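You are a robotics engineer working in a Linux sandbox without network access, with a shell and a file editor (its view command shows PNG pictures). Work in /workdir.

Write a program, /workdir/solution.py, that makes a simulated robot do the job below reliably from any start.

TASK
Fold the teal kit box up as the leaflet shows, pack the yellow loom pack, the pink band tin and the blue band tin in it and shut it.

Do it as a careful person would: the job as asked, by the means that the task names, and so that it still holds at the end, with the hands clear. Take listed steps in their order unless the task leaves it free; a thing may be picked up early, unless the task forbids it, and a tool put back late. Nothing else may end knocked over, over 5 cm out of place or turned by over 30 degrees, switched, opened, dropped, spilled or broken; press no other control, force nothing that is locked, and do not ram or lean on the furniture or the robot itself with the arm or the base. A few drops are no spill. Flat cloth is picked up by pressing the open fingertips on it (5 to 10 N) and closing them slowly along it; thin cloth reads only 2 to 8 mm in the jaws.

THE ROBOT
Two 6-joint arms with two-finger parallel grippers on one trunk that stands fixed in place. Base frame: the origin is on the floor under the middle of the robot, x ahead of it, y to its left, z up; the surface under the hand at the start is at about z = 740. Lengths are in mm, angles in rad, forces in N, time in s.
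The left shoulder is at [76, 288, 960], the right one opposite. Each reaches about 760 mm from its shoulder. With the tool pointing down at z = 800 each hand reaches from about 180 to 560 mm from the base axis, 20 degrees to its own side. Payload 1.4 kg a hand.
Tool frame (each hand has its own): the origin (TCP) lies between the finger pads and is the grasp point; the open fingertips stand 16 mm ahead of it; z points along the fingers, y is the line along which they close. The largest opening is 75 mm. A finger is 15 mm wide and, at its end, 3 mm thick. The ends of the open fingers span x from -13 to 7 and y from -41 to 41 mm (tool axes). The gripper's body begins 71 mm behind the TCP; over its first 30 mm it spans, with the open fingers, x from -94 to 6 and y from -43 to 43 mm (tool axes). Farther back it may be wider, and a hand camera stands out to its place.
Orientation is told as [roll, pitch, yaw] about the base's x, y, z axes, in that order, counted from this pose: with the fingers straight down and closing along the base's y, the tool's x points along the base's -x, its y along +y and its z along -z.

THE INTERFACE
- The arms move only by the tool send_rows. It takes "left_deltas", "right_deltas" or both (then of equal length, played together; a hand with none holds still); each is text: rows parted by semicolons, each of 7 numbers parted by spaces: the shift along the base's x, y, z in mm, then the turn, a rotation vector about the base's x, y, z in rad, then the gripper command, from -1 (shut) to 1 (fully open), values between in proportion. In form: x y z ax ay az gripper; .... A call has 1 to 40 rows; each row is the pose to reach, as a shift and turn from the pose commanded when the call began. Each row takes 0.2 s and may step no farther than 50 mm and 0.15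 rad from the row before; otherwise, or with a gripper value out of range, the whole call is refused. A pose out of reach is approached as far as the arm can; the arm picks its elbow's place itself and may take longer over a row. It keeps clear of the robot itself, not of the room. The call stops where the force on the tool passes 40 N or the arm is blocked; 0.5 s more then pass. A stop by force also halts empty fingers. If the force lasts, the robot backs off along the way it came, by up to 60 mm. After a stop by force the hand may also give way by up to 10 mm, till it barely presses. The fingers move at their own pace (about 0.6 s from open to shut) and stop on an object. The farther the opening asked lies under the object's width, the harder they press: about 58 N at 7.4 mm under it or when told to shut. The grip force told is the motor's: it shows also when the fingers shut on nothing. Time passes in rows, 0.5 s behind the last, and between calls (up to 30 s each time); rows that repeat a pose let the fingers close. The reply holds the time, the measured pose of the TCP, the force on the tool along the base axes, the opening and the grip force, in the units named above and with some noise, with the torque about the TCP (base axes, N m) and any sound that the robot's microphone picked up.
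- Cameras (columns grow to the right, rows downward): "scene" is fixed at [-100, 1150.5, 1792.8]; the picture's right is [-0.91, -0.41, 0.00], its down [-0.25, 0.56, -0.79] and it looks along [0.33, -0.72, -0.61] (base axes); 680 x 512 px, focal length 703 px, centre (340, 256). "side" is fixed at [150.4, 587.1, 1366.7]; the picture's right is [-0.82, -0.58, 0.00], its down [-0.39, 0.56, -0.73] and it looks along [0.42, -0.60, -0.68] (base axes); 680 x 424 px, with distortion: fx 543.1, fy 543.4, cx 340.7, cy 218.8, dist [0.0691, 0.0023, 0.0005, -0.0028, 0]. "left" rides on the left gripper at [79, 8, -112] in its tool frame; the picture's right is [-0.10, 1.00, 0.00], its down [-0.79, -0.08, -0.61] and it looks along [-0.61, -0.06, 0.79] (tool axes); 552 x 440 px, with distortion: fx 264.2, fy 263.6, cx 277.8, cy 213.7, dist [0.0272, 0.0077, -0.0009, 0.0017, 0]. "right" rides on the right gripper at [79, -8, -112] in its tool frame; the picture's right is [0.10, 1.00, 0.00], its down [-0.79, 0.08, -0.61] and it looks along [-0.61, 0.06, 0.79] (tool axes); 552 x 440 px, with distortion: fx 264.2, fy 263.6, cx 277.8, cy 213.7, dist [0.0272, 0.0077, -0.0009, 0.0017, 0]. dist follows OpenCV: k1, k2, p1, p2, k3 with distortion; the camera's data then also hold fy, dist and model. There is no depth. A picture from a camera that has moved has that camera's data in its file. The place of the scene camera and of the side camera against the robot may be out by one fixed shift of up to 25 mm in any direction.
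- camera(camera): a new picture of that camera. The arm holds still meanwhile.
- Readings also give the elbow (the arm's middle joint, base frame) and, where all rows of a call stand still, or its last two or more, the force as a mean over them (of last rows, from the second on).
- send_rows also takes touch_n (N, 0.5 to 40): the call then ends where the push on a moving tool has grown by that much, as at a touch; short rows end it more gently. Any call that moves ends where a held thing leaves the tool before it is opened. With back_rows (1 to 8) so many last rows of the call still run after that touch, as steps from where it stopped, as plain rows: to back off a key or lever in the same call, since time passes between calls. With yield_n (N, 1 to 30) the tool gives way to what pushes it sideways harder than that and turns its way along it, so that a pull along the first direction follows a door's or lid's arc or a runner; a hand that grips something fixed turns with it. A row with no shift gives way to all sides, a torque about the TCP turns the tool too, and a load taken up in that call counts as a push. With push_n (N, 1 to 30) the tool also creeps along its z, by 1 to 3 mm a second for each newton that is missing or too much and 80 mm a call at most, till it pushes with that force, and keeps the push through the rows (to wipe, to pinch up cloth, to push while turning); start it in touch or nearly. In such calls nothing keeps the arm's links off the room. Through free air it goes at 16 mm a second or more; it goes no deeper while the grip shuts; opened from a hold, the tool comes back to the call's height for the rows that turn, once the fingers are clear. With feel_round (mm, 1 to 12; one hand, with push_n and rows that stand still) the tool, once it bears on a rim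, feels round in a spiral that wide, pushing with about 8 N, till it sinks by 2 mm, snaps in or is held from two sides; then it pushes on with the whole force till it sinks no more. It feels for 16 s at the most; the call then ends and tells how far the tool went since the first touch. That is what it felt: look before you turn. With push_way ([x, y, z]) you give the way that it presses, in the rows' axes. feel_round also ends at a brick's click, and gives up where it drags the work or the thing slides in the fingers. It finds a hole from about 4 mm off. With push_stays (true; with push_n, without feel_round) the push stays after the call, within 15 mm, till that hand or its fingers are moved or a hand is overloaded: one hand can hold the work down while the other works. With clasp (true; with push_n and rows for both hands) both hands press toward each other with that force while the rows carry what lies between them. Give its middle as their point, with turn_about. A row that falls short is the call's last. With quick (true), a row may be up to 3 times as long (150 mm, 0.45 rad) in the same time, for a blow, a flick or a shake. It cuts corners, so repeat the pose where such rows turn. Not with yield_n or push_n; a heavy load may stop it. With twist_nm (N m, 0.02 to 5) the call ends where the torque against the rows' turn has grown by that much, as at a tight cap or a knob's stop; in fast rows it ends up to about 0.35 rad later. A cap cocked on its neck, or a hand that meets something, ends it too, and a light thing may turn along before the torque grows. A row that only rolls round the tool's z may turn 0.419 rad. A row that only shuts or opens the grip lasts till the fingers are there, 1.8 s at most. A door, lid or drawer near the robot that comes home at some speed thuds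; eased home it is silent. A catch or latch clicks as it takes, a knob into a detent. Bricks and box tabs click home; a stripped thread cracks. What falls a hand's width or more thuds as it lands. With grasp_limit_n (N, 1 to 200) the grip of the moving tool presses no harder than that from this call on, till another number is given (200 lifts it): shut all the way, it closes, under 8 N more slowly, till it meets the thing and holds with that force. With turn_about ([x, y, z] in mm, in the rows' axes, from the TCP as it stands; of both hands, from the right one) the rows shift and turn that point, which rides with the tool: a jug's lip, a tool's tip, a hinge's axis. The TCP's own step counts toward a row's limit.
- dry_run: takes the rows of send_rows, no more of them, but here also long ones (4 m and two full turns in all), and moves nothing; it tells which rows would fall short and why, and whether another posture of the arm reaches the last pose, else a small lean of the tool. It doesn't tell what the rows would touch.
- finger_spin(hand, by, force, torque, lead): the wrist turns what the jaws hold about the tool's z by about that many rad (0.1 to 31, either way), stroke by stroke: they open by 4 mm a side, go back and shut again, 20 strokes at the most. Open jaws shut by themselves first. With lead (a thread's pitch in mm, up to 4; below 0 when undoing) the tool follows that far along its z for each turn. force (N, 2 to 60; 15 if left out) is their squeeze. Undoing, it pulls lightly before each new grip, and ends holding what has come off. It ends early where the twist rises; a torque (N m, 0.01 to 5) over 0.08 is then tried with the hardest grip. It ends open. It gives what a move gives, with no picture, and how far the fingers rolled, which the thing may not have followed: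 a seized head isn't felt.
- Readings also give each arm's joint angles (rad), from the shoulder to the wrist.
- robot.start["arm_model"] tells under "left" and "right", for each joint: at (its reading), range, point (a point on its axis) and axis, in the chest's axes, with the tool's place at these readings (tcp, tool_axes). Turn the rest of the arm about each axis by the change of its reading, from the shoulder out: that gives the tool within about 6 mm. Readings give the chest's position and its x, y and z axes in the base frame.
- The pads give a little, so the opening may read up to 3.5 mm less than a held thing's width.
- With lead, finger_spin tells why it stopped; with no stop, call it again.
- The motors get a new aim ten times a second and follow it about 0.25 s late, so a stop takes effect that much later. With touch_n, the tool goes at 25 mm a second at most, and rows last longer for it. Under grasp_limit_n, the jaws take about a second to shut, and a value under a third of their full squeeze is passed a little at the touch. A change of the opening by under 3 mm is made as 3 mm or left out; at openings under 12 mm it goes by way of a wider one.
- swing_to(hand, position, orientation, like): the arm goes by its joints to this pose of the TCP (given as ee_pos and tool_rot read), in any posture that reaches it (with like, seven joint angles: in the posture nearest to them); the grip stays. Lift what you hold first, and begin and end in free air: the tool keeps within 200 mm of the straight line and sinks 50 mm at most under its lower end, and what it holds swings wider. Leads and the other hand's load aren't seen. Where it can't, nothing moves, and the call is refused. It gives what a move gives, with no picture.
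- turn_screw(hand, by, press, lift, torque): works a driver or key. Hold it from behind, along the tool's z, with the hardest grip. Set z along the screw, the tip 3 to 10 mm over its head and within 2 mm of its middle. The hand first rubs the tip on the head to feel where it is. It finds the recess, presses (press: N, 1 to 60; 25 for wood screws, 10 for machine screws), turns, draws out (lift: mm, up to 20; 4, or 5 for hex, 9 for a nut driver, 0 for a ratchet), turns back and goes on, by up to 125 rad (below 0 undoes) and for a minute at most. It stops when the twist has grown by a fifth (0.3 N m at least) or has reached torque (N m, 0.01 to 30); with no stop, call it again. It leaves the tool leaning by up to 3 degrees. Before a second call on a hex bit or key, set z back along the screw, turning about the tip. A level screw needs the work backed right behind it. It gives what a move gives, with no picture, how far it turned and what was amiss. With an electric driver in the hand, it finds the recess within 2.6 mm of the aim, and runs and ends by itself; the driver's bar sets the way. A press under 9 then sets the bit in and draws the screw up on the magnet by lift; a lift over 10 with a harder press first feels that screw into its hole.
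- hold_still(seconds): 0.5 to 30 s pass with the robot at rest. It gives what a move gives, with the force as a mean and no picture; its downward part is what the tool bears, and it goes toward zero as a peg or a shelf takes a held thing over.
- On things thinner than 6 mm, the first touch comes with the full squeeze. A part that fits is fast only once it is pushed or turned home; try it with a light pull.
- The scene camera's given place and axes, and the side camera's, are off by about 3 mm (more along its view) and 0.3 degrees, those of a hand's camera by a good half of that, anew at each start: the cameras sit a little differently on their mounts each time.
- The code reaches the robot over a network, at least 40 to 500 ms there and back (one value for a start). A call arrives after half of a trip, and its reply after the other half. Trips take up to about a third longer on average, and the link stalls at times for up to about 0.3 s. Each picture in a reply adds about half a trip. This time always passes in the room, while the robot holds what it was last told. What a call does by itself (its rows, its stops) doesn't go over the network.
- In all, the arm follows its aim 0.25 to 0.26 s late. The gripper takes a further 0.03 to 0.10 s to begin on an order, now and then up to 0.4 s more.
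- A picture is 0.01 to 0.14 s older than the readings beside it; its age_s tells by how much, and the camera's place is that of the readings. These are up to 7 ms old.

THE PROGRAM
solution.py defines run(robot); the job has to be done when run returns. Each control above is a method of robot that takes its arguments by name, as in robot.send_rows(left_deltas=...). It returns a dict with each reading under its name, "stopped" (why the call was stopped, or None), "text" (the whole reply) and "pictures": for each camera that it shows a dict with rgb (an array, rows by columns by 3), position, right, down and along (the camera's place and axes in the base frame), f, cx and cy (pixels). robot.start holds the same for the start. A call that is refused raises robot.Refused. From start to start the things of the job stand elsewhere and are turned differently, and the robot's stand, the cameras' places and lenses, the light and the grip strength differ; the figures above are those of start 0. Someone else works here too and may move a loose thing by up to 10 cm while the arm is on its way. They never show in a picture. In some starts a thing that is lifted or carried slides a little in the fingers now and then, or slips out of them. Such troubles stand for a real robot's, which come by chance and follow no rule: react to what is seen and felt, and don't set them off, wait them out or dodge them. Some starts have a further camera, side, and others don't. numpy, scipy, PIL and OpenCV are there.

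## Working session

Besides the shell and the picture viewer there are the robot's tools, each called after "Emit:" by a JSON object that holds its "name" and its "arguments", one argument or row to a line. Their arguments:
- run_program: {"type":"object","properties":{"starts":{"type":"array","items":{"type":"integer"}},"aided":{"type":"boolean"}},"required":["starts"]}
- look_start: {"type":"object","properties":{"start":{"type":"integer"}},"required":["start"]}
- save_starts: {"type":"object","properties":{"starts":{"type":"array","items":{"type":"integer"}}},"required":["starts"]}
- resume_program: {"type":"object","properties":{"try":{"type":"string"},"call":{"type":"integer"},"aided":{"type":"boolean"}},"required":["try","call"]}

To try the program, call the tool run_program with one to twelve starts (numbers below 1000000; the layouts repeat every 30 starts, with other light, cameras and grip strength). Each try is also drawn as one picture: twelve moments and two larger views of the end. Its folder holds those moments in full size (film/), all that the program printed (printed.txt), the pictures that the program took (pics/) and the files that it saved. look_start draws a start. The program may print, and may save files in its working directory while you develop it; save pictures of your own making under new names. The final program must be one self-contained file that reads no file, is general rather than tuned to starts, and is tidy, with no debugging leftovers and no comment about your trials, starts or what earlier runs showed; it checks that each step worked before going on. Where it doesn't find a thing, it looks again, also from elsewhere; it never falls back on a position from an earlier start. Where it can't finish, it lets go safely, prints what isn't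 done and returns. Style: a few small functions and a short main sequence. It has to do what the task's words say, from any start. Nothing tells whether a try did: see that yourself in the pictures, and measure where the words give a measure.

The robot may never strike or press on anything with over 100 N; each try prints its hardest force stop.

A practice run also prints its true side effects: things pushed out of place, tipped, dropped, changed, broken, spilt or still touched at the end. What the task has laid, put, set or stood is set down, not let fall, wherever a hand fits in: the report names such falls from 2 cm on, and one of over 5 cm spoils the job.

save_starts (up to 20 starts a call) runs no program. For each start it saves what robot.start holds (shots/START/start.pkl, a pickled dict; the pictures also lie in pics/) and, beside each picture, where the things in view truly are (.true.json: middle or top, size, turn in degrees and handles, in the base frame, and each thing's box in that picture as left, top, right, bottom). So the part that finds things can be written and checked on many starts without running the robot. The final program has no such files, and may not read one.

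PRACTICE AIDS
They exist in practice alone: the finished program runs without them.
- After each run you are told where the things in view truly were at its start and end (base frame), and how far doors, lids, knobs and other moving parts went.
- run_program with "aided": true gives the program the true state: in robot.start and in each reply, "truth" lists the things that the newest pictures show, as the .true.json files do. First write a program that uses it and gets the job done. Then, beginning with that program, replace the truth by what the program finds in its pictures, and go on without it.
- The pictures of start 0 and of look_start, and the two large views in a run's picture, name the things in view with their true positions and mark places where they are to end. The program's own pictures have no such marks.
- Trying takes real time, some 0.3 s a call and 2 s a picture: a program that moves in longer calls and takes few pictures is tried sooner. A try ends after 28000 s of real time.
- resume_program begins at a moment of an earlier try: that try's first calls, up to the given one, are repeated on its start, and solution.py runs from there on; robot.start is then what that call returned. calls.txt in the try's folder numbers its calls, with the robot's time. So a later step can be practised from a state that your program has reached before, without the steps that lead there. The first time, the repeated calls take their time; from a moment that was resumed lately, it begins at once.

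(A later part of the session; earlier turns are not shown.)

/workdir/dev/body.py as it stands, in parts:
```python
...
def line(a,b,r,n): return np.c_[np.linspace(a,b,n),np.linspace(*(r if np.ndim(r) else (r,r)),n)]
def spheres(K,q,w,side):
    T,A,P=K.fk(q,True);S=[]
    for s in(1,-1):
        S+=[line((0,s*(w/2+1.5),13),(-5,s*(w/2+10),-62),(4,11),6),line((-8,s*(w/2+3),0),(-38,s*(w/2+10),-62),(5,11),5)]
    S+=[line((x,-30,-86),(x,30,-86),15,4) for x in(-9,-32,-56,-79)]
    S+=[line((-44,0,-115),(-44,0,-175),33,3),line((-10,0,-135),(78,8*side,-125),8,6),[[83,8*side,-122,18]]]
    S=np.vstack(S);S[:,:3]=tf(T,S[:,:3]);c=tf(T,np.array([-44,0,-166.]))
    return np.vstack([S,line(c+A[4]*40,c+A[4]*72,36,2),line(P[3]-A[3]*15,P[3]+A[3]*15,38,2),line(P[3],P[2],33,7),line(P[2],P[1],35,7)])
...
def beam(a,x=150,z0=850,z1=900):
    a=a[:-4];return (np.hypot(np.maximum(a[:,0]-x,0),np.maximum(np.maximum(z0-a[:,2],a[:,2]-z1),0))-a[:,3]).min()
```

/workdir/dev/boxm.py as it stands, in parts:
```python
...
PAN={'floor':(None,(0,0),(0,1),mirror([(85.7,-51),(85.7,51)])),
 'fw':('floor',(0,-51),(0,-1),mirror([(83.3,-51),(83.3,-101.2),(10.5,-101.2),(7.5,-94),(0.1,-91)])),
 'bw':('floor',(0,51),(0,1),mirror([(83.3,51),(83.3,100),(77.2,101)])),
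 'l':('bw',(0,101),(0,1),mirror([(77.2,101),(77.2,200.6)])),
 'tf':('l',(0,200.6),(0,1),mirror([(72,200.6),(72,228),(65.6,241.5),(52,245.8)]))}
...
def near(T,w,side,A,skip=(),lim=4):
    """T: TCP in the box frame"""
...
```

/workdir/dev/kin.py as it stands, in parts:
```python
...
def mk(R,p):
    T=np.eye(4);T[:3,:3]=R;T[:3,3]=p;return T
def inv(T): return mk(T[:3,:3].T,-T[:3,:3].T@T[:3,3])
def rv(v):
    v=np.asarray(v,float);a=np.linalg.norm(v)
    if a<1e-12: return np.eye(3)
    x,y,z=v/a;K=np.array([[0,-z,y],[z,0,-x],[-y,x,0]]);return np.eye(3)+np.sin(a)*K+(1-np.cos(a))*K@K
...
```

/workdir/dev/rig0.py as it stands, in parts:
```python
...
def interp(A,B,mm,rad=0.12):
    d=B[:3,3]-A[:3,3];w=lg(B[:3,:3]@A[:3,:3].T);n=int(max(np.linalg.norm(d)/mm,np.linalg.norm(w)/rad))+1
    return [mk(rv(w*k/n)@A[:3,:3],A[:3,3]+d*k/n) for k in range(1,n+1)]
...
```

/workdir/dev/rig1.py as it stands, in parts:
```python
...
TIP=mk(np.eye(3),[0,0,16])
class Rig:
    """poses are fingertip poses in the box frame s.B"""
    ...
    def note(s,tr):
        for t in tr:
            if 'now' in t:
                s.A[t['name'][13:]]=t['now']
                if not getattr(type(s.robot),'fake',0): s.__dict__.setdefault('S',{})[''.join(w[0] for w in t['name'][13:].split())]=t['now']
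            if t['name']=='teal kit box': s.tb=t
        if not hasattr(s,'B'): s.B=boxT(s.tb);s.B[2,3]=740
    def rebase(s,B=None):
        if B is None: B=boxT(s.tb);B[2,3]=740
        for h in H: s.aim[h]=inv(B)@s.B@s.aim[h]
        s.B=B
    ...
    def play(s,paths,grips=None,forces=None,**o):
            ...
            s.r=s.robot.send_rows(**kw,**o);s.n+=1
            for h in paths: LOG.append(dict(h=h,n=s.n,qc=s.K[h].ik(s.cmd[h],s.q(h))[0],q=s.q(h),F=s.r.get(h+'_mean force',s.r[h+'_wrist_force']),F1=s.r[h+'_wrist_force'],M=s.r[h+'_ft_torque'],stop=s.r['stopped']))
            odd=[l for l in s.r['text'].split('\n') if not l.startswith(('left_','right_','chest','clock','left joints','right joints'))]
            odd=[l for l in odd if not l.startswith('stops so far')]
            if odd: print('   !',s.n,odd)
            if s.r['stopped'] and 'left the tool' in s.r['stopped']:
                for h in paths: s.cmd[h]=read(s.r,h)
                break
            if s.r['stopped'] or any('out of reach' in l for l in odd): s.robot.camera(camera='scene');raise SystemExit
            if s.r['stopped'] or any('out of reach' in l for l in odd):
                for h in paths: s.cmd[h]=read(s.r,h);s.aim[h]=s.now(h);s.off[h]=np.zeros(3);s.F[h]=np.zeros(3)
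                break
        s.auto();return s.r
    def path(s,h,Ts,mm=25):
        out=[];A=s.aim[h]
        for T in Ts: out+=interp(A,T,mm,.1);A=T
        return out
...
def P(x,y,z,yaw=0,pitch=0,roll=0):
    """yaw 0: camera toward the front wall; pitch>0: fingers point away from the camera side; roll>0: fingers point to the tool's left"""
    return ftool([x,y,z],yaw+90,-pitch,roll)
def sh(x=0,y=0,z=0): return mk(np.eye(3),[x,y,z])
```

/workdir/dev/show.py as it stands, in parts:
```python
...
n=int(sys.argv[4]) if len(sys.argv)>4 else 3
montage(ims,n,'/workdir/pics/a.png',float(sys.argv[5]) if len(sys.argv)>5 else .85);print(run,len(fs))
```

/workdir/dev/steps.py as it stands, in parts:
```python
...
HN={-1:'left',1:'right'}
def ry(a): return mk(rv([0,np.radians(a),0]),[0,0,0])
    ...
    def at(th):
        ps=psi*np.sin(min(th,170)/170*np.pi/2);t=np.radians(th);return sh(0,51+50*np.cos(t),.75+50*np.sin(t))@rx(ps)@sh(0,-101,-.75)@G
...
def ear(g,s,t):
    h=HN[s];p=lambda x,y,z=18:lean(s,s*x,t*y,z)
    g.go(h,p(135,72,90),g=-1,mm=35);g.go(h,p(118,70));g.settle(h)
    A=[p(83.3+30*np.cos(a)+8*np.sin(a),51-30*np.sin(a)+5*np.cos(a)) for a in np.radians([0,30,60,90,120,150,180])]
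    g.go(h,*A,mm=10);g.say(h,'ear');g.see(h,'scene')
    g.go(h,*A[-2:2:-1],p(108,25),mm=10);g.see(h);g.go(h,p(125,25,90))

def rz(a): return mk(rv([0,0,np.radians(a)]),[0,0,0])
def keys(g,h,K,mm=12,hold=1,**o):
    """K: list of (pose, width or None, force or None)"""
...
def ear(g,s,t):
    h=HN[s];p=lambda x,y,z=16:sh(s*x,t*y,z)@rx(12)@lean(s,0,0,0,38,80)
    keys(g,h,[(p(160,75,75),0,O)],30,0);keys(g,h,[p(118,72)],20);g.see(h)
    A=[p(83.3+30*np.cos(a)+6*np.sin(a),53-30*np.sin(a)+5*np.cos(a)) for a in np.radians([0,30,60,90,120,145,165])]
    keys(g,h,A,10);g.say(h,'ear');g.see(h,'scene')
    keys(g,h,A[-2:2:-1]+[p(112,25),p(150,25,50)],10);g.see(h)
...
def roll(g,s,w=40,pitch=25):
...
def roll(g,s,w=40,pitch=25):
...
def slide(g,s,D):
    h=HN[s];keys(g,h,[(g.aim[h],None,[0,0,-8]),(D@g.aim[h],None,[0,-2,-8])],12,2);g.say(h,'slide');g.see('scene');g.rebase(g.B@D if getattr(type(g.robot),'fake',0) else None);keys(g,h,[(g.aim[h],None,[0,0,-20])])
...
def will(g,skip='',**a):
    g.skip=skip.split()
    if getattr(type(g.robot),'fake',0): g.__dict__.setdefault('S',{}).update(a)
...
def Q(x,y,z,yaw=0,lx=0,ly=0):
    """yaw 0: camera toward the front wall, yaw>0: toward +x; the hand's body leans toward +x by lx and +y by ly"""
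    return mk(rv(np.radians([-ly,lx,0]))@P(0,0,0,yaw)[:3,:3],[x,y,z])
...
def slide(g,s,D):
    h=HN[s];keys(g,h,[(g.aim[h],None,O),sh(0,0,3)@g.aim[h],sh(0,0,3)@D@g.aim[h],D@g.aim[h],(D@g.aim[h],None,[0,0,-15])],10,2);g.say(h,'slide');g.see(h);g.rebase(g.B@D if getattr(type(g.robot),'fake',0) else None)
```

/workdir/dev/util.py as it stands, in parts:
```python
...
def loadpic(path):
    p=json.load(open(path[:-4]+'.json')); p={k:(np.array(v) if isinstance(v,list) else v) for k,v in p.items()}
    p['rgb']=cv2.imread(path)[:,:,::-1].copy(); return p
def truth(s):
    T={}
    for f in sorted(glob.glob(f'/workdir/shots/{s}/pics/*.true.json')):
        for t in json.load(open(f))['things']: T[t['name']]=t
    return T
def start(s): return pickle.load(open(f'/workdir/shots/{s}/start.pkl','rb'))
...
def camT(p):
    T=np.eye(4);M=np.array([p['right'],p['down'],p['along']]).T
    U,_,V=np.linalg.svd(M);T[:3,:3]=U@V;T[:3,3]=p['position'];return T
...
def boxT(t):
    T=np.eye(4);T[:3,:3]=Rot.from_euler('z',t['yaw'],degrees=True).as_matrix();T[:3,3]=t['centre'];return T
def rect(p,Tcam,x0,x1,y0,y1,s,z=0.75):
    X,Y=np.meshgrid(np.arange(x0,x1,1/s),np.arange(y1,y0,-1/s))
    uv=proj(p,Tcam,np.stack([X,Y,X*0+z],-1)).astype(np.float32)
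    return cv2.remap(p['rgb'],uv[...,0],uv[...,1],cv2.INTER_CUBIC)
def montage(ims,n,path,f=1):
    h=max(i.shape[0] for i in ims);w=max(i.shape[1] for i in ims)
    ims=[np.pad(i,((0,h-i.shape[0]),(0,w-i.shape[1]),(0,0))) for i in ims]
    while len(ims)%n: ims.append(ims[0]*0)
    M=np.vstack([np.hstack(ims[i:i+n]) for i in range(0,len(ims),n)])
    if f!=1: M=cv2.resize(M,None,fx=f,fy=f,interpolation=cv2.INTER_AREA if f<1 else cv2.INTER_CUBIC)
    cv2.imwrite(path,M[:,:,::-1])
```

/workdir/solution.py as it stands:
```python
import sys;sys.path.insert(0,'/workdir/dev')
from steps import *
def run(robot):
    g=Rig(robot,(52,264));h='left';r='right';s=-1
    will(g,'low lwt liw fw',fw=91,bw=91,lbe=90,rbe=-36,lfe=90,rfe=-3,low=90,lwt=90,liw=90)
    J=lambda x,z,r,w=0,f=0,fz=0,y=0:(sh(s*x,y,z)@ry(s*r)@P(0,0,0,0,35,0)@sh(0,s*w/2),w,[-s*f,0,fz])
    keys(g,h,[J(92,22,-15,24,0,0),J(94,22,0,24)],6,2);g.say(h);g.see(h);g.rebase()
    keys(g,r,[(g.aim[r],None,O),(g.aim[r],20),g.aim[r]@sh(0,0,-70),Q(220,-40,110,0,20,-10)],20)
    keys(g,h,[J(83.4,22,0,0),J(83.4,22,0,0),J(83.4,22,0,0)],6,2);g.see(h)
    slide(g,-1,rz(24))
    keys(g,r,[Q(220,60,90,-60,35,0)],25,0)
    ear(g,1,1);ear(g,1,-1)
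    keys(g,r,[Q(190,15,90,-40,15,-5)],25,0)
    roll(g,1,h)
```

```bash
cd /workdir; cat > dev/reach.py <<'E'
import sys;sys.path.insert(0,'/workdir/dev')
from steps import *
import util,body
S=util.start(19);K={h:Kin(S['arm_model'][h]) for h in H}
def margin(h,B,Ts,v=False):
    k=K[h];q=k.at.copy();m=99;why='';A=k.fk(q);bm=999
    for T in Ts:
        G=B@T@inv(TIP)
        for X in interp(A,G,200,.6): q,e=k.ik(X,q)
        A=G;g=np.degrees(k.margin(q))
        if e>1: return -99,'x',0
        bm=min(bm,body.beam(body.spheres(k,q,40,1 if h=='left' else -1)))
        if g.min()<m: m=g.min();why='123456'[g.argmin()]
    return m,why,bm
def table(name,h,Ts,xs=(330,375),ys=(-60,0,80,160,220),yaws=(0,15,30,45)):
    print(name,h)
    for x in xs:
        for y in ys: print(f'  {x} {y:4d}',*[ '%4.0f(%s)%s'%((r:=margin(h,mk(rv([0,0,np.radians(a-90)]),[x,y,740]),Ts))[0],r[1],'b' if r[2]<18 else ' ') for a in yaws])
if __name__=='__main__':
  for s in(-1,1):
    h=HN[s];I=lambda x,z,r,w=0:sh(s*x,0,z)@ry(s*r)@P(0,0,0,0,35,0)@sh(0,-s*w/2)
    table('ear',h,[Q(s*x,t*y,22,-s*90,s*45,0) for t in(1,-1) for x,y in((116,95),(61,48),(116,26))])
    table('roll',h,[I(205,8,45),I(95,82,35),I(53,50,30,42),I(83,22,-15)])
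E
python3 dev/reach.py
```

```text
ear left
  330  -60  -14(6)   -42(6)b  -72(6)b  -95(6)b
  330    0    1(6)   -27(6)b  -66(6)b  -95(6)b
  330   80   24(3)    -1(6)b  -81(4)b  -93(6)b
  330  160   37(3)    18(3)b   -2(3)b -111(4)b
  330  220   26(4)    30(3)b   12(3)b   -6(3)b
  375  -60   -8(6)   -34(6)b  -62(6)b  -86(6)b
  375    0    5(6)   -22(6)b  -54(6)b  -83(6)b
  375   80   28(6)     1(6)   -29(6)b  -73(6)b
  375  160   32(4)    24(3)     0(6)b  -83(4)b
  375  220   19(4)    36(3)    16(3)b   -7(3)b
roll left
  330  -60   11(3)b  -23(4)b   -6(3)b  -38(6)b
  330    0   12(3)b  -26(4)b  -90(4)b  -41(6)b
  330   80   13(3)b    1(3)b  -27(3)b -146(2)b
  330  160   13(3)b    2(3)b   -4(3)b -105(4)b
  330  220   15(3)b    6(3)b   -4(3)b -112(4)b
  375  -60   21(3)    -0(4)b   -6(4)b  -13(6)b
  375    0   23(3)     2(4)b  -49(4)b   -5(6)b
  375   80   23(3)     8(3)b  -49(4)b -142(2)b
  375  160   23(3)    12(3)     1(3)b  -26(3)b
  375  220   25(3)    15(3)     5(3)b   -5(3)b
ear right
  330  -60   21(3)b   35(4)     7(4)   -99(x)b
  330    0    1(6)b   28(6)    11(4)   -99(x)b
  330   80  -17(6)b    9(6)     6(4)   -99(x)b
  330  160  -29(6)b   -5(6)   -99(x)b  -99(x)b
  330  220  -35(6)b  -13(6)   -99(x)b  -99(x)b
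  375  -60   22(6)    23(4)   -99(x)b  -99(x)b
  375    0    5(6)    30(6)   -99(x)b  -99(x)b
  375   80  -12(6)    14(6)   -99(x)b  -99(x)b
  375  160  -24(6)    -0(6)   -99(x)b  -99(x)b
  375  220  -30(6)    -8(6)   -99(x)b  -99(x)b
roll right
  330  -60   14(3)b   24(3)    34(5)    34(5) 
  330    0   12(3)b   29(3)    35(5)    33(5) 
  330   80   12(3)b   33(3)    40(5)    35(5) 
  330  160   19(3)b   37(3)    46(5)    39(5) 
  330  220   22(4)b   43(4)    51(5)    42(5) 
  375  -60   24(3)    35(3)    34(5)    26(4) 
  375    0   23(3)    39(3)    35(5)    33(5) 
  375   80   22(3)    44(3)    39(5)    35(5) 
  375  160   28(3)    48(3)    45(5)    38(5) 
  375  220   12(3)    42(4)    50(5)    41(5) 
```

```bash
cd /workdir; python3 - <<'E'
import sys;sys.path.insert(0,'dev')
from util import *
import boxm
T=truth(0);print([(k,v.get('size')) for k,v in T.items() if 'teal kit box ' not in k])
ims=[]
for s in range(30):
    T=truth(s);im=np.full((200,260,3),255,'uint8');pt=lambda p:(np.c_[130-p[:,1]*.2,200-(p[:,0]-50)*.2]*16).astype(np.int32)
    B=boxT(T['teal kit box'])
    for k,v in boxm.PAN.items():
        o=np.array(v[3]);cv2.fillPoly(im,[pt(o@B[:2,:2].T+B[:2,3])],(0,150,150),8,4)
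    for k,v in T.items():
        if k.startswith(('teal','goal')) or 'size' not in v or 'centre' not in v: continue
        M=boxT({'yaw':v.get('yaw',0),'centre':v['centre']});a,b=np.array(v['size'][:2])/2
        cv2.polylines(im,[pt(np.array([[a,b],[a,-b],[-a,-b],[-a,b]])@M[:2,:2].T+M[:2,3])],True,(200,0,0) if 'leaf' in k else (90,60,0),1,8,4)
    for y in(-300,300): cv2.circle(im,tuple(pt(np.array([[60,y]]))[0]),64,(0,0,0),-1,8,4)
    cv2.line(im,(130,0),(130,200),(200,200,200));cv2.line(im,(0,135),(260,135),(200,200,200))
    cv2.putText(im,str(s),(3,14),0,.5,(0,0,0),1);im[-1]=0;im[:,-1]=0;ims.append(im)
montage(ims,6,'pics/a.png')
E
```

```text
[('teal kit box', [171.0, 102.0, 2.0]), ('yellow loom pack', [70.0, 34.0, 20.0]), ('pink band tin', [42.0, 42.0, 19.0]), ('blue band tin', [42.0, 42.0, 19.0]), ('party goods board', [130.0, 240.0, 8.0])]
```

View /workdir/pics/a.png

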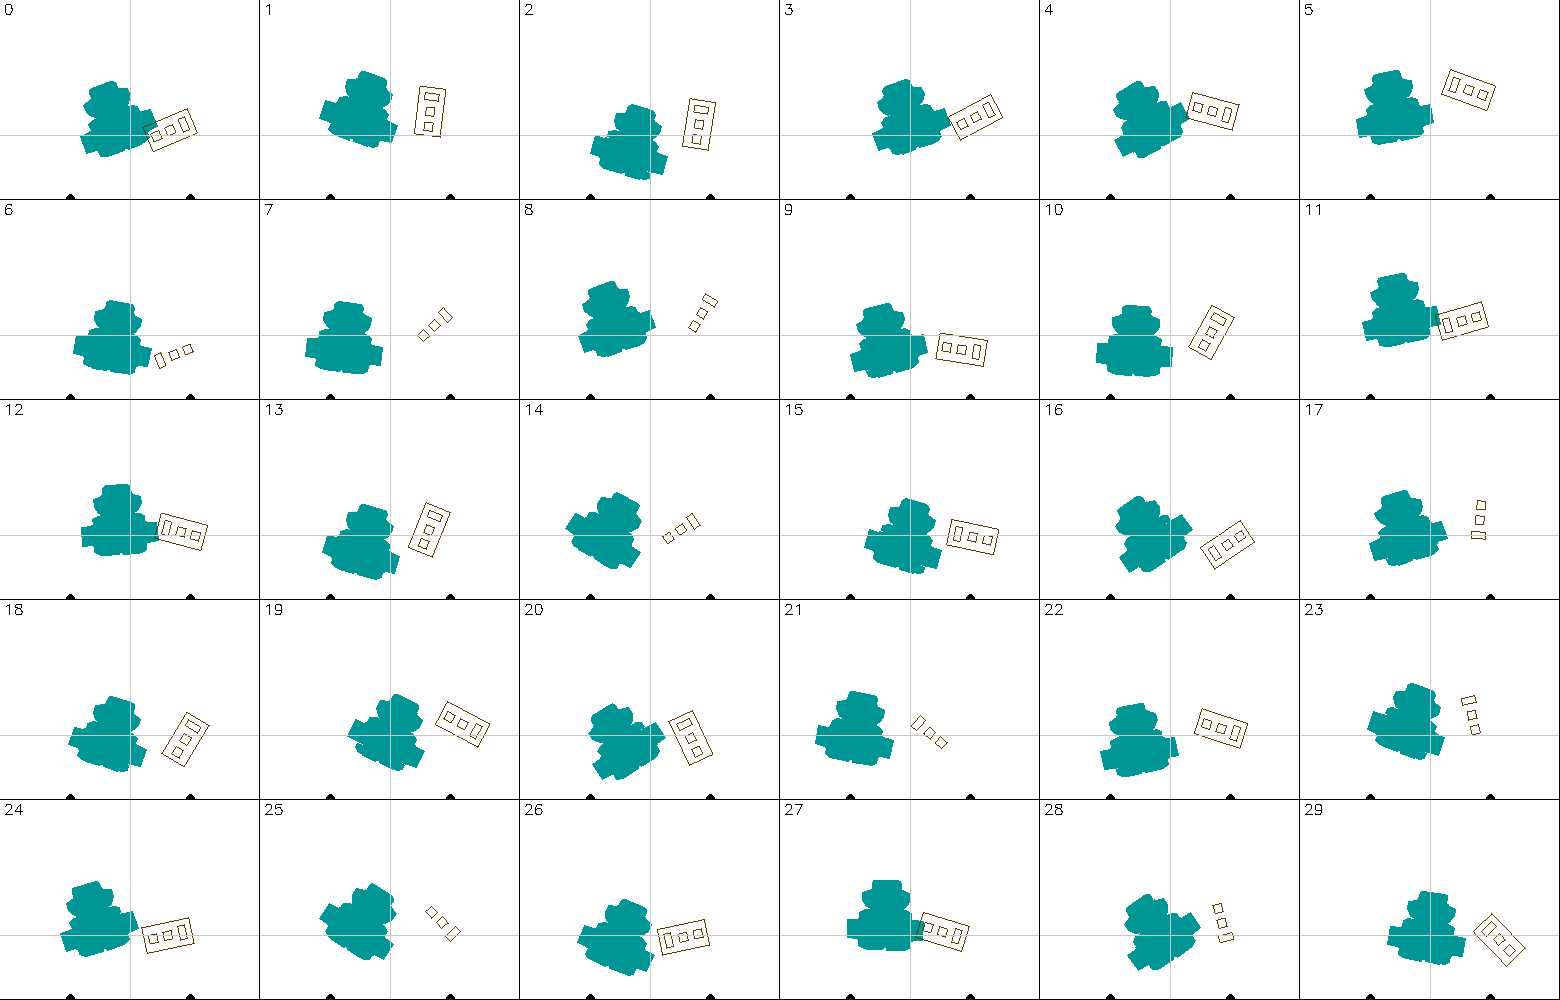

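```bash
cd /workdir; python3 - <<'E'
import sys;sys.path.insert(0,'dev')
from util import *
import boxm
ims=[]
for s in range(30):
    p=loadpic(f'shots/{s}/pics/000_scene.png');T=np.eye(4);T[:3,:3]=Rot.from_euler('z',-90,degrees=True).as_matrix();T[2,3]=740
    k=.2;im=rect(p,np.linalg.inv(T)@camT(p),-750,550,50,950,k,0);pt=lambda q:(np.c_[(750-q[:,1])*k,(950-q[:,0])*k]*16).astype(np.int32)
    B=boxT({'yaw':-90,'centre':[370,190,0]})
    for n,v in boxm.PAN.items():
        if n in('l','tf','floor','liw','riw'): cv2.polylines(im,[pt(np.array(v[3])@B[:2,:2].T+B[:2,3])],True,(255,0,0),1,8,4)
    cv2.putText(im,str(s),(3,14),0,.5,(255,255,0),2);ims.append(im)
montage(ims,6,'pics/a.png')
E
```

```text
(no output)
```

View /workdir/pics/a.png

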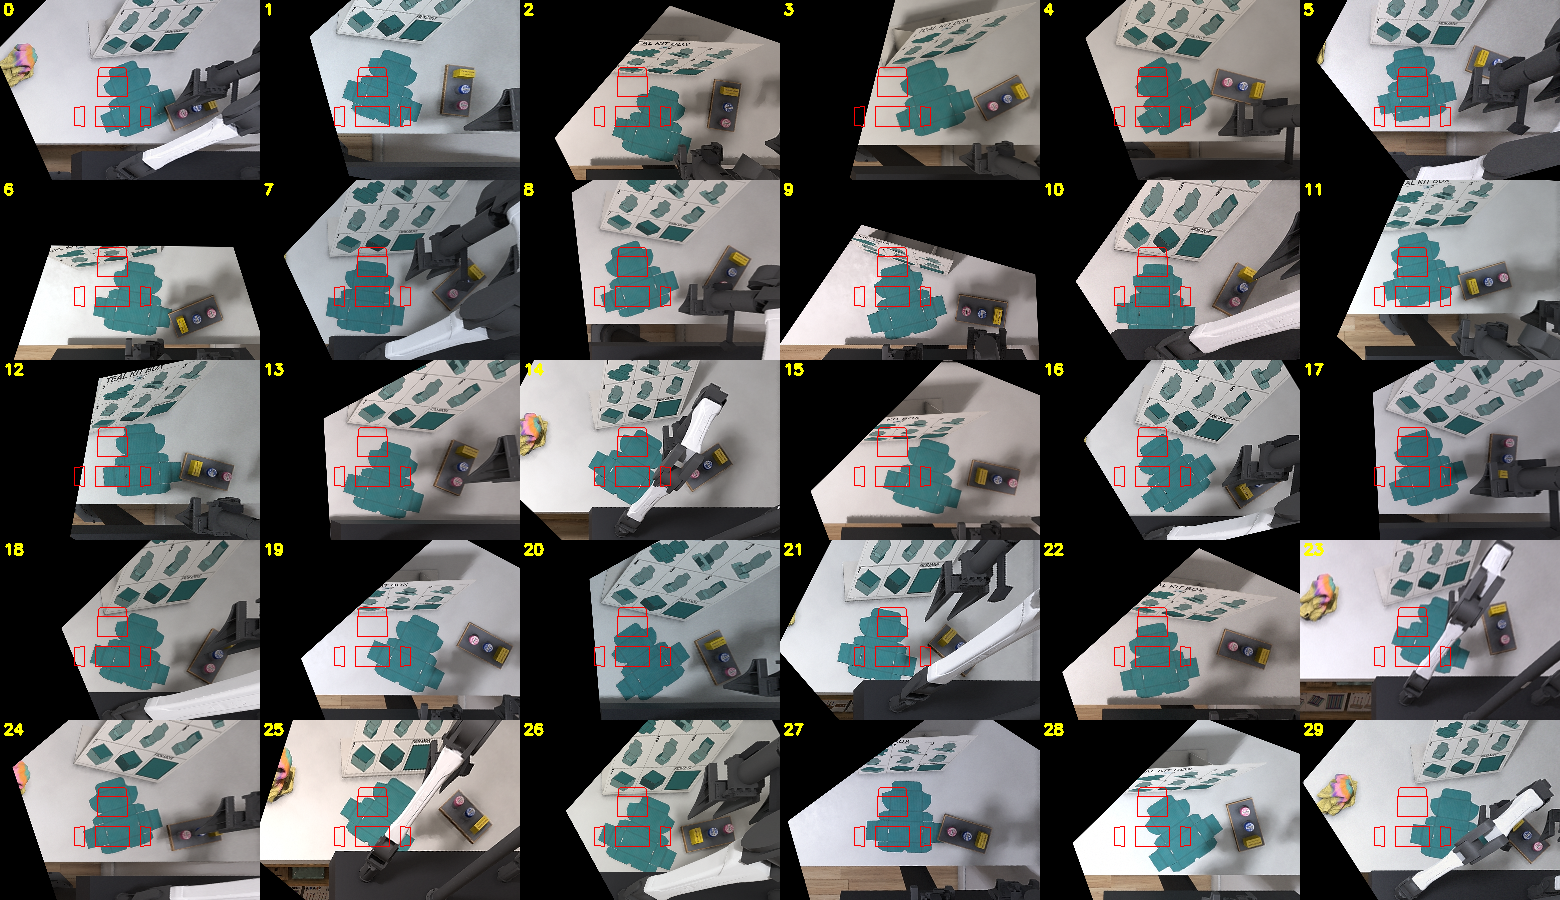

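```bash
cd /workdir; cat > /tmp/r2.py <<'E'
import sys;sys.path.insert(0,'/workdir/dev')
from reach import *
import boxm
for s in(-1,1):
  h=HN[s]
  for t in(1,-1):
    for yaw,lx,ly in [(90,25,32),(70,25,32),(110,25,30),(45,25,35),(-50,25,25),(-60,20,20)]:
        Ts=[Q(s*x,t*y,14,s*yaw,s*lx,-t*ly*k) for x,y,k in((116,95,0),(114,36,.2),(86,18,.6),(53,44,1))]
        c={}
        for T in Ts:
            for k,d in boxm.near(T@inv(TIP),0,-s,dict(fw=88,bw=88),('floor','lfe','lbe','rfe','rbe'),25).items():
                if k[1][0]!='f' or k[0] not in('fw','bw','low','row','lwt','rwt'): c[k]=min(c.get(k,99),d)
        print(h,t,yaw,lx,ly,*[ '%4.0f(%s)%s'%((r:=margin(h,mk(rv([0,0,np.radians(a-90)]),[x,y,740]),Ts))[0],r[1],'b' if r[2]<18 else ' ') for x,y,a in((370,190,0),(370,190,15),(350,190,25),(370,120,0),(370,120,15))],sorted((round(d),'/'.join(k)) for k,d in c.items())[:2])
E
python3 /tmp/r2.py
```

```text
left 1 90 25 32   21(6)    20(3)    13(3)    28(3)    25(3)  [(-13, 'llw/palm'), (-9, 'l/palm')]
left 1 70 25 32   28(3)    22(3)    15(3)    31(3)    27(3)  [(-16, 'llw/palm'), (-6, 'llw/f1')]
left 1 110 25 30    1(6)    14(6)    12(3)    12(6)    23(3)  [(-15, 'llw/palm'), (-2, 'l/palm')]
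left 1 45 25 35   29(3)    22(3)    14(3)    31(3)    26(3)  [(-16, 'llw/palm'), (-8, 'l/palm')]
left 1 -50 25 25   36(4)    30(3)    18(3)    40(3)    29(3)  [(-14, 'llw/palm'), (-2, 'llw/f-1')]
left 1 -60 20 20   38(4)    34(3)    22(3)    44(3)    33(3)  [(-15, 'llw/palm'), (-4, 'llw/f-1')]
left -1 90 25 32   15(6)    18(3)     7(3)b   24(4)    17(3)  [(-20, 'tf/wrist'), (-13, 'l/motor')]
left -1 70 25 32   19(4)    21(3)    10(3)b   23(4)    19(3)  [(-23, 'l/motor'), (-21, 'llw/motor')]
left -1 110 25 30   -6(6)    14(3)     3(3)b   12(6)    13(3)  [(-9, 'tf/wrist'), (-2, 'llw/palm')]
left -1 45 25 35   14(4)    24(3)b   12(3)b   17(4)    22(3)b [(-23, 'l/motor'), (-23, 'llw/motor')]
left -1 -50 25 25   29(4)    25(3)    11(3)b   34(4)    18(3)  [(-7, 'llw/palm'), (-5, 'llw/motor')]
left -1 -60 20 20   36(4)    23(3)     9(3)b   33(3)    17(3)  [(-1, 'llw/palm'), (4, 'llw/motor')]
right 1 90 25 32   42(4)   -99(x)b  -99(x)b   50(4)    28(4)  [(-13, 'rlw/palm'), (-9, 'l/palm')]
right 1 70 25 32   38(4)   -99(x)b  -99(x)b   47(4)    12(3)  [(-16, 'rlw/palm'), (-6, 'rlw/f-1')]
right 1 110 25 30   47(4)   -99(x)b  -99(x)b   45(6)    29(6)  [(-16, 'rlw/palm'), (-2, 'l/palm')]
right 1 45 25 35   34(4)   -99(x)b  -99(x)b   45(4)   -99(x)b [(-16, 'rlw/palm'), (-8, 'l/palm')]
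right 1 -50 25 25   21(6)   -99(x)b  -99(x)b   27(6)    19(4)  [(-14, 'rlw/palm'), (-2, 'rlw/f1')]
right 1 -60 20 20   11(6)   -99(x)b  -99(x)b   17(6)    21(4)  [(-15, 'rlw/palm'), (-5, 'rlw/f1')]
right -1 90 25 32  -99(x)b  -99(x)b  -99(x)b   21(4)   -99(x)b [(-19, 'tf/wrist'), (-13, 'l/motor')]
right -1 70 25 32  -99(x)b  -99(x)b  -99(x)b   18(4)   -99(x)b [(-23, 'l/motor'), (-21, 'rlw/motor')]
right -1 110 25 30   16(4)   -99(x)b  -99(x)b   29(4)     4(4)  [(-9, 'tf/wrist'), (-2, 'rlw/palm')]
right -1 45 25 35  -99(x)b  -99(x)b  -99(x)b    7(4)   -99(x)b [(-23, 'l/motor'), (-23, 'rlw/motor')]
right -1 -50 25 25   18(6)   -99(x)b  -99(x)b   26(6)    14(4)  [(-7, 'rlw/palm'), (-6, 'rlw/motor')]
right -1 -60 20 20    7(6)     7(4)   -99(x)b   15(6)    23(4)  [(-1, 'rlw/palm'), (3, 'rlw/motor')]
```

```bash
cd /workdir; for r in $(grep -l "back(\|wing" runs/*/solution.py); do d=$(dirname $r); echo "== $d"; grep -v "^import\|^from" $r | cut -c1-220 | head -12; cut -c1-200 $d/printed.txt | tail -12; done | head -120
```

```text
== runs/021_start19
def run(robot):
    g=Rig(robot,(19,15))
    drag(g,mk(rv([0,0,-np.pi/2]),[355,80,740]))
    hold(g,1,45,-25);back(g)
    unhold(g,1);g.see('scene');g.rebase() if not getattr(type(robot),'fake',0) else 0
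    g.go('left',park(-1));hold(g,1,50,15);front(g)
[58] box [0.9 1.1 1. ] [0. 0. 0.] tilt 0 {}
[61] box [-0.1  1.   1. ] [0. 0. 0.] tilt 0 {'llw': 1.3}
[64]  right aim [50.  15.  11.2] at [49.7 14.1 11.8] F [ 0.   0.1 -0.2]
[66] hold right aim [50.  15.   5.2] at [56.7  7.5 -1.2] F [ -1.    0.7 -13.3]
[68]  left aim [-50.3 -69.8  10.9] at [-54.  -74.8   8.8] F [0.  0.1 1.4] w 75.0
[71] edge z-2.1 left aim [-50.3 -63.8   0.8] at [-49.1 -56.8   2.4] F [ 0.2  3.1 -1.4] w 75.0
[78] edge z-1.6 left aim [-50.3 -63.8   1.3] at [-48.7 -55.7   2.9] F [ 0.3  2.8 -1.2] w 75.0
[82] box [3.5 4.5 1. ] [ 0.  0. -2.] tilt 0 {'fw': 1.1}
[87] box [3.5 4.5 1. ] [ 0.  0. -2.] tilt 0 {'fw': 1.1}
[89] flat left aim [-50. -19.   5.] at [-51.6 -22.9   3.2] F [ 0.2 -0.2 -2.8]
[91] box [3.5 4.5 1. ] [ 0.  0. -2.] tilt 0 {'fw': 1.1}
[96] box [3.5 4.5 1. ] [ 0.  0. -2.] tilt 0 {'fw': 1.1}
== runs/026_start19
def run(robot):
    g=Rig(robot,(23,74));h='left';fake=getattr(type(robot),'fake',0)
    def trial(name,x,y,L,f=3.5,w=55,pitch=8,s=-1,N=2,mm=7):
        R=P(0,0,0,0,pitch,s*3);z0=low(R);p=lambda u,z,w=w:sh(s*(x+u),y,z+z0)@R@sh(0,s*w/2);F=lambda f,z:[-s*f,0,z];out=[]
        keys(g,h,[(p(9,50),w,O)],30,0);keys(g,h,[p(8,8)],12,0)
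        def log(z):
            g.snap(h);b=g.now(h)[:3,3]-p(0,z)[:3,3];out.append(f'{g.A.get(name)}[{b[0]:.0f},{b[2]:.0f}]')
        for i in range(N):
            g.play({h:[p(7,4),p(7,0),p(7,-2),p(7,-2)]},forces={h:[F(0,0),F(0,-1),F(0,-1.5)]});z=g.now(h)[2,3]-p(0,0)[2,3]
            g.play({h:[p(4,z),p(0,z),p(0,z),p(0,z),p(0,z),p(-1,z+10)]},forces={h:[F(1,-1),F(2,-1),F(2.5,-1),F(2.5,-1),F(f,-.5),F(f,0)]});log(z)
            if (g.A.get(name) or 0)>6: break
            if i<N-1: keys(g,h,[(p(10,z+10),None,O)],6,0)
left back ear 1.8 0.5[11,8] 11.1[7,9] 20.4[8,16] 7.5[19,23] 7.5[28,31] 7.5[38,29] 7.5[-10,56]
left front ear -2.3 10.4[1,8] 20.3[3,16] 30.8[6,23] 14.7[18,32] 14.7[37,27] 14.7[-12,62]
left lid wing 4.0 6.0[9,6] 5.7[9,6] -0.2[11,14] -0.2[27,26] -0.2[33,30] -0.2[33,29] -0.2[-11,52]
[129] box [ 1.1 -0.9  1. ] [0. 0. 0.] tilt 0 {'lbe': 7.5}
```

```bash
cd /workdir; sed -i 's/slide(g,-1,rz(24))/slide(g,-1,rz(15))/; s/Q(220,60,90,-60,35,0)/Q(200,60,80,-70,35,0)/' solution.py; python3 dev/fake.py 19 52 264 2>&1 | cut -c1-200
```

```text
   @265 l/lfe/f1:-2 l/lbe/f1:1
   @268 l/lfe/f-1:-1 l/lbe/f-1:-1 l/lfe/f1:-1 l/lbe/f1:-1
   @270 l/lfe/f1:-5 l/lfe/f-1:-1 l/lbe/f1:-1 l/lbe/f-1:-1
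   @274 r/tf/cam:4 r/rlw/palm:3
   @276 r/tf/cam:4 r/rlw/palm:3 r/l/f1:2 r/l/f-1:4 r/rlw/f1:1 r/rlw/f-1:4
   @278 r/tf/cam:4 r/rlw/palm:3
   @289 l/lbe/f1:-1 l/lbe/f-1:-1
   @292 l/lbe/f1:-1 l/lbe/f-1:-1
   @296 r/rbe/f-1:2
   @298 r/rbe/f-1:1 r/rbe/f1:-1
   @300 r/rbe/f1:-1 r/rbe/f-1:-1
   @302 r/rbe/f1:0 r/rbe/f-1:-1
   @304 r/rbe/f-1:0
   #304 arms 25 beam 52 table 65
ok 305 calls 70 s
```

Emit:
{"name": "resume_program", "arguments": {
  "try": "052_start19",
  "call": 264,
  "aided": true
}}

```text
start 19: the program ran to its end; ended at 411 s after 10 calls; force stops 0; side effects: kit box left side is still touched; kit box left inner is still touched; picture: runs/053_start19/film.png
truly, at the start (base frame, mm): teal kit box middle [334.0, 22.0, 741.0], turned -115.0 degrees; yellow loom pack middle [396.0, -427.0, 758.0], turned 152.0 degrees; teal kit box inside top [338.0, 20.0, 742.0], turned -115.0 degrees; pink band tin middle [467.0, -295.0, 757.0], turned 152.0 degrees; blue band tin middle [431.0, -361.0, 757.0], turned 152.0 degrees; teal kit box front wall middle [266.0, 53.0, 741.0], turned to 0.0 degrees (shut 90.0, open 0.0); teal kit box right front ear middle [223.0, -43.0, 741.0], turned to -0.0 degrees (shut 90.0, open 0.0); teal kit box right outer wall middle [288.0, -79.0, 741.0], turned to -0.0 degrees (shut 90.0, open 0.0); teal kit box right wall top middle [277.0, -104.0, 741.0], turned to -0.0 degrees (shut 90.0, open 0.0); teal kit box right inner wall middle [265.0, -128.0, 741.0], turned to -0.0 degrees (shut 90.0, open 0.0); teal kit box right back ear middle [358.0, -105.0, 741.0], turned to 0.0 degrees (shut 90.0, open 0.0); teal kit box back wall middle [403.0, -10.0, 741.0], turned to -0.0 degrees (shut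 90.0, open 0.0); teal kit box left front ear middle [311.0, 149.0, 741.0], turned to -0.0 degrees (shut 90.0, open 0.0); teal kit box left outer wall middle [381.0, 123.0, 741.0], turned to -0.0 degrees (shut 90.0, open 0.0); party goods board middle [431.0, -361.0, 744.0], turned 152.0 degrees; teal kit box left wall top middle [392.0, 148.0, 741.0], turned to -0.0 degrees (shut 90.0, open 0.0)
truly, at the end (base frame, mm): teal kit box middle [396.0, 77.0, 741.0], turned -79.0 degrees; yellow loom pack middle [396.0, -427.0, 758.0], turned 152.0 degrees; pink band tin middle [467.0, -295.0, 757.0], turned 152.0 degrees; blue band tin middle [431.0, -361.0, 757.0], turned 152.0 degrees; teal kit box left front ear middle [351.0, 153.0, 765.0], turned to 89.7 degrees (shut 90.0, open 0.0); teal kit box left outer wall middle [380.0, 161.0, 766.0], turned to 90.2 degrees (shut 90.0, open 0.0); teal kit box left wall top middle [380.0, 158.0, 791.0], turned to 91.5 degrees (shut 90.0, open 0.0); teal kit box right lid wing middle [465.0, -7.0, 843.0], turned to 1.1 degrees (shut 90.0, open 0.0); teal kit box front wall middle [346.0, 67.0, 766.0], turned to 89.0 degrees (shut 90.0, open 0.0); teal kit box right back ear middle [478.0, -10.0, 765.0], turned to -35.0 degrees (shut 90.0, open 0.0); teal kit box left lid wing middle [427.0, 181.0, 843.0], turned to 0.3 degrees (shut 90.0, open 0.0); teal kit box back wall middle [446.0, 87.0, 766.0], turned to 91.0 degrees (shut 90.0, open 0.0); teal kit box lid middle [446.0, 87.0, 841.0], turned to -1.8 degrees (shut 90.0, open 0.0); teal kit box right inner wall middle [429.0, -85.0, 742.0], turned to 0.4 degrees (shut 90.0, open 0.0); teal kit box right wall top middle [423.0, -59.0, 742.0], turned to 0.3 degrees (shut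 90.0, open 0.0); teal kit box right outer wall middle [418.0, -32.0, 741.0], turned to 0.7 degrees (shut 90.0, open 0.0)
truly, parts that move: teal kit box front wall turns from 90 (shut) to 0 (open) degrees: 0 at the start, 0 to 91.1 on the way, 89 at the end; teal kit box right front ear turns from 90 (shut) to 0 (open) degrees: -0 at the start, -3.3 to -0 on the way, -3.1 at the end; teal kit box right outer wall turns from 90 (shut) to 0 (open) degrees: -0 at the start, -0 to 0.9 on the way, 0.7 at the end; teal kit box right wall top turns from 90 (shut) to 0 (open) degrees: -0 at the start, -0 to 0.3 on the way, 0.3 at the end; teal kit box right inner wall turns from 90 (shut) to 0 (open) degrees: -0 at the start, -0 to 0.4 on the way, 0.4 at the end; teal kit box right back ear turns from 90 (shut) to 0 (open) degrees: 0 at the start, -35 to 0 on the way, -35 at the end; teal kit box back wall turns from 90 (shut) to 0 (open) degrees: -0 at the start, -0 to 91.5 on the way, 91 at the end; teal kit box left front ear turns from 90 (shut) to 0 (open) degrees: -0 at the start, -0 to 89.9 on the way, 89.7 at the end
[265]  left aim [-82.  -0.  22.] at [-80.3  -0.5  20.2] F [-0.5 -1.   2.3] w 23.4
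[266] box [4.7 5.3 1. ] [ 0.  0. -1.] tilt 0 bw=91.5 fw=91.1 lbe=89.9 lfe=89.5 liw=87.6 low=89.5 lwt=91.5 rfe=-3.3
[269] box [-0.1 16.   1. ] [0. 0. 0.] tilt 0 bw=91.0 fw=88.9 lbe=89.5 lfe=89.5 liw=89.0 low=90.0 lwt=91.6 rfe=-3.1
[270] slide left aim [-80.6 -21.6  22. ] at [-83.5 -25.   20.2] F [  0.4  -1.5 -14.3] w 5.7
[271] box [-4.  14.8  1. ] [ 0.  0. 15.] tilt 0 bw=91.0 fw=88.9 lbe=89.6 lfe=89.6 liw=89.1 low=90.2 lwt=91.5 rfe=-3.1
   ! 273 ['right hand out of reach, approached as far as the arm can: row 2 (row 2: joint 4 at its end (1 is at the shoulder); short by 10.0 mm and 0.07 rad)']
```

```bash
cd /workdir; cat > solution.py <<'E'
import sys;sys.path.insert(0,'/workdir/dev')
from steps import *
def run(robot):
    g=Rig(robot,(53,271));h='left';r='right';s=-1
    will(g,'low lwt liw fw',fw=91,bw=91,lbe=90,rbe=-36,lfe=90,rfe=-3,low=90,lwt=90,liw=90)
    g.rebase()
    slide(g,-1,sh(0,-36)@rz(-1))
    keys(g,r,[Q(200,60,80,-70,35,0)],25,0)
    ear(g,1,1);ear(g,1,-1)
    keys(g,r,[Q(190,15,90,-40,15,-5)],25,0)
    roll(g,1,h)
E
python3 dev/fake.py 19 53 271 2>&1 | cut -c1-200 | tail -5
```

```text
   @304 r/rbe/f1:0 r/rbe/f-1:-1
   #304 arms 16 beam 23 table 68
   @306 r/rbe/f-1:0
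   #306 arms 14 beam 23 table 65
ok 307 calls 61 s
```

Emit:
{"name": "resume_program", "arguments": {
  "try": "053_start19",
  "call": 271,
  "aided": true
}}

```text
start 19: the program ran to its end; ended at 411 s after 2 calls; force stops 0; side effects: kit box left side is still touched; kit box left inner is still touched; picture: runs/054_start19/film.png
truly, at the start (base frame, mm): teal kit box middle [334.0, 22.0, 741.0], turned -115.0 degrees; yellow loom pack middle [396.0, -427.0, 758.0], turned 152.0 degrees; teal kit box inside top [338.0, 20.0, 742.0], turned -115.0 degrees; pink band tin middle [467.0, -295.0, 757.0], turned 152.0 degrees; blue band tin middle [431.0, -361.0, 757.0], turned 152.0 degrees; teal kit box front wall middle [266.0, 53.0, 741.0], turned to 0.0 degrees (shut 90.0, open 0.0); teal kit box right front ear middle [223.0, -43.0, 741.0], turned to -0.0 degrees (shut 90.0, open 0.0); teal kit box right outer wall middle [288.0, -79.0, 741.0], turned to -0.0 degrees (shut 90.0, open 0.0); teal kit box right wall top middle [277.0, -104.0, 741.0], turned to -0.0 degrees (shut 90.0, open 0.0); teal kit box right inner wall middle [265.0, -128.0, 741.0], turned to -0.0 degrees (shut 90.0, open 0.0); teal kit box right back ear middle [358.0, -105.0, 741.0], turned to 0.0 degrees (shut 90.0, open 0.0); teal kit box back wall middle [403.0, -10.0, 741.0], turned to -0.0 degrees (shut 90.0, open 0.0); teal kit box left front ear middle [311.0, 149.0, 741.0], turned to -0.0 degrees (shut 90.0, open 0.0); teal kit box left outer wall middle [381.0, 123.0, 741.0], turned to -0.0 degrees (shut 90.0, open 0.0); party goods board middle [431.0, -361.0, 744.0], turned 152.0 degrees; teal kit box left wall top middle [392.0, 148.0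, 741.0], turned to -0.0 degrees (shut 90.0, open 0.0)
truly, at the end (base frame, mm): teal kit box middle [361.0, 69.0, 741.0], turned -80.0 degrees; yellow loom pack middle [396.0, -427.0, 758.0], turned 152.0 degrees; teal kit box inside top [365.0, 70.0, 742.0], turned -80.0 degrees; pink band tin middle [467.0, -295.0, 757.0], turned 152.0 degrees; blue band tin middle [431.0, -361.0, 757.0], turned 152.0 degrees; teal kit box left front ear middle [317.0, 146.0, 765.0], turned to 89.8 degrees (shut 90.0, open 0.0); teal kit box left inner wall middle [346.0, 149.0, 767.0], turned to 89.1 degrees (shut 90.0, open 0.0); teal kit box left outer wall middle [345.0, 153.0, 766.0], turned to 90.4 degrees (shut 90.0, open 0.0); teal kit box left wall top middle [346.0, 151.0, 791.0], turned to 91.5 degrees (shut 90.0, open 0.0); teal kit box left back ear middle [374.0, 156.0, 764.0], turned to 89.8 degrees (shut 90.0, open 0.0); teal kit box front wall middle [310.0, 60.0, 766.0], turned to 89.0 degrees (shut 90.0, open 0.0); teal kit box left lid wing middle [393.0, 172.0, 843.0], turned to 0.3 degrees (shut 90.0, open 0.0); teal kit box back wall middle [410.0, 78.0, 766.0], turned to 91.0 degrees (shut 90.0, open 0.0); teal kit box right lid wing middle [428.0, -16.0, 843.0], turned to 1.1 degrees (shut 90.0, open 0.0); teal kit box lid middle [411.0, 78.0, 841.0], turned to -1.8 degrees (shut 90.0, open 0.0); teal kit box right front ear middle [328.0, -44.0, 764.0], turned to -3.1 degrees (shut 90.0, open 0.0)
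truly, parts that move: teal kit box front wall turns from 90 (shut) to 0 (open) degrees: 0 at the start, 0 to 91.1 on the way, 89 at the end; teal kit box right front ear turns from 90 (shut) to 0 (open) degrees: -0 at the start, -3.3 to -0 on the way, -3.1 at the end; teal kit box right outer wall turns from 90 (shut) to 0 (open) degrees: -0 at the start, -0 to 0.9 on the way, 0.9 at the end; teal kit box right wall top turns from 90 (shut) to 0 (open) degrees: -0 at the start, -0 to 0.3 on the way, 0.3 at the end; teal kit box right inner wall turns from 90 (shut) to 0 (open) degrees: -0 at the start, -0 to -0 on the way, -0 at the end; teal kit box right back ear turns from 90 (shut) to 0 (open) degrees: 0 at the start, 0 to 0 on the way, 0 at the end; teal kit box back wall turns from 90 (shut) to 0 (open) degrees: -0 at the start, -0 to 91.5 on the way, 91 at the end; teal kit box left front ear turns from 90 (shut) to 0 (open) degrees: -0 at the start, -0 to 89.9 on the way, 89.8 at the end
   ! 272 ["left hand out of reach, approached as far as the arm can: row 14 (row 14: the arm would meet the robot's body; short by 12.0 mm and 0.035 rad)"]
```

```bash
cd /workdir; sed -i "s/if s.r\['stopped'\] or any('out of reach' in l for l in odd): s.robot.camera(camera='scene');raise SystemExit/if s.r['stopped']: s.robot.camera(camera='scene');raise SystemExit/; s/            if s.r\['stopped'\] or any('out of reach' in l for l in odd):$/            if s.r['stopped']:/" dev/rig1.py; sed -i 's/slide(g,-1,sh(0,-36)@rz(-1))/keys(g,h,[(g.aim[h],None,O),(g.aim[h],24),g.aim[h]]);T=sh(-83.4,0,22)@P(0,0,0,0,24,0);keys(g,h,[T,(T,0),T,T]);slide(g,-1,sh(0,-30)@rz(-1))/' solution.py; python3 dev/fake.py 19 53 271 2>&1 | cut -c1-200 | tail -25
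```

```text
   @272 l/lfe/f1:-1 l/lfe/f-1:-1
   @273 l/l/palm:0 l/llw/palm:0 l/lfe/f1:-1 l/lfe/f-1:-1 l/lbe/f1:-1 l/lbe/f-1:-1
   @274 l/l/palm:0 l/lfe/f1:-1 l/lfe/f-1:-1 l/lbe/f1:-1 l/lbe/f-1:-1 l/llw/palm:0 l/tf/palm:3
   @278 r/tf/cam:4 r/rlw/palm:3
   @280 r/tf/cam:4 r/rlw/palm:3 r/l/f1:2 r/l/f-1:4 r/rlw/f1:1 r/rlw/f-1:4
   @282 r/tf/cam:4 r/rlw/palm:3
   @293 l/l/palm:0 l/lbe/f1:-1 l/lbe/f-1:-2 l/llw/palm:0 l/tf/palm:1
   @296 l/l/palm:0 l/lbe/f1:-1 l/lbe/f-1:-1 l/llw/palm:0
   @300 r/rbe/f-1:2
   @302 r/rbe/f-1:1 r/rbe/f1:-1
   @304 r/rbe/f1:-1 r/rbe/f-1:-1
   @306 r/rbe/f1:0 r/rbe/f-1:-1
   @308 r/rbe/f-1:0
ok 309 calls 65 s
```

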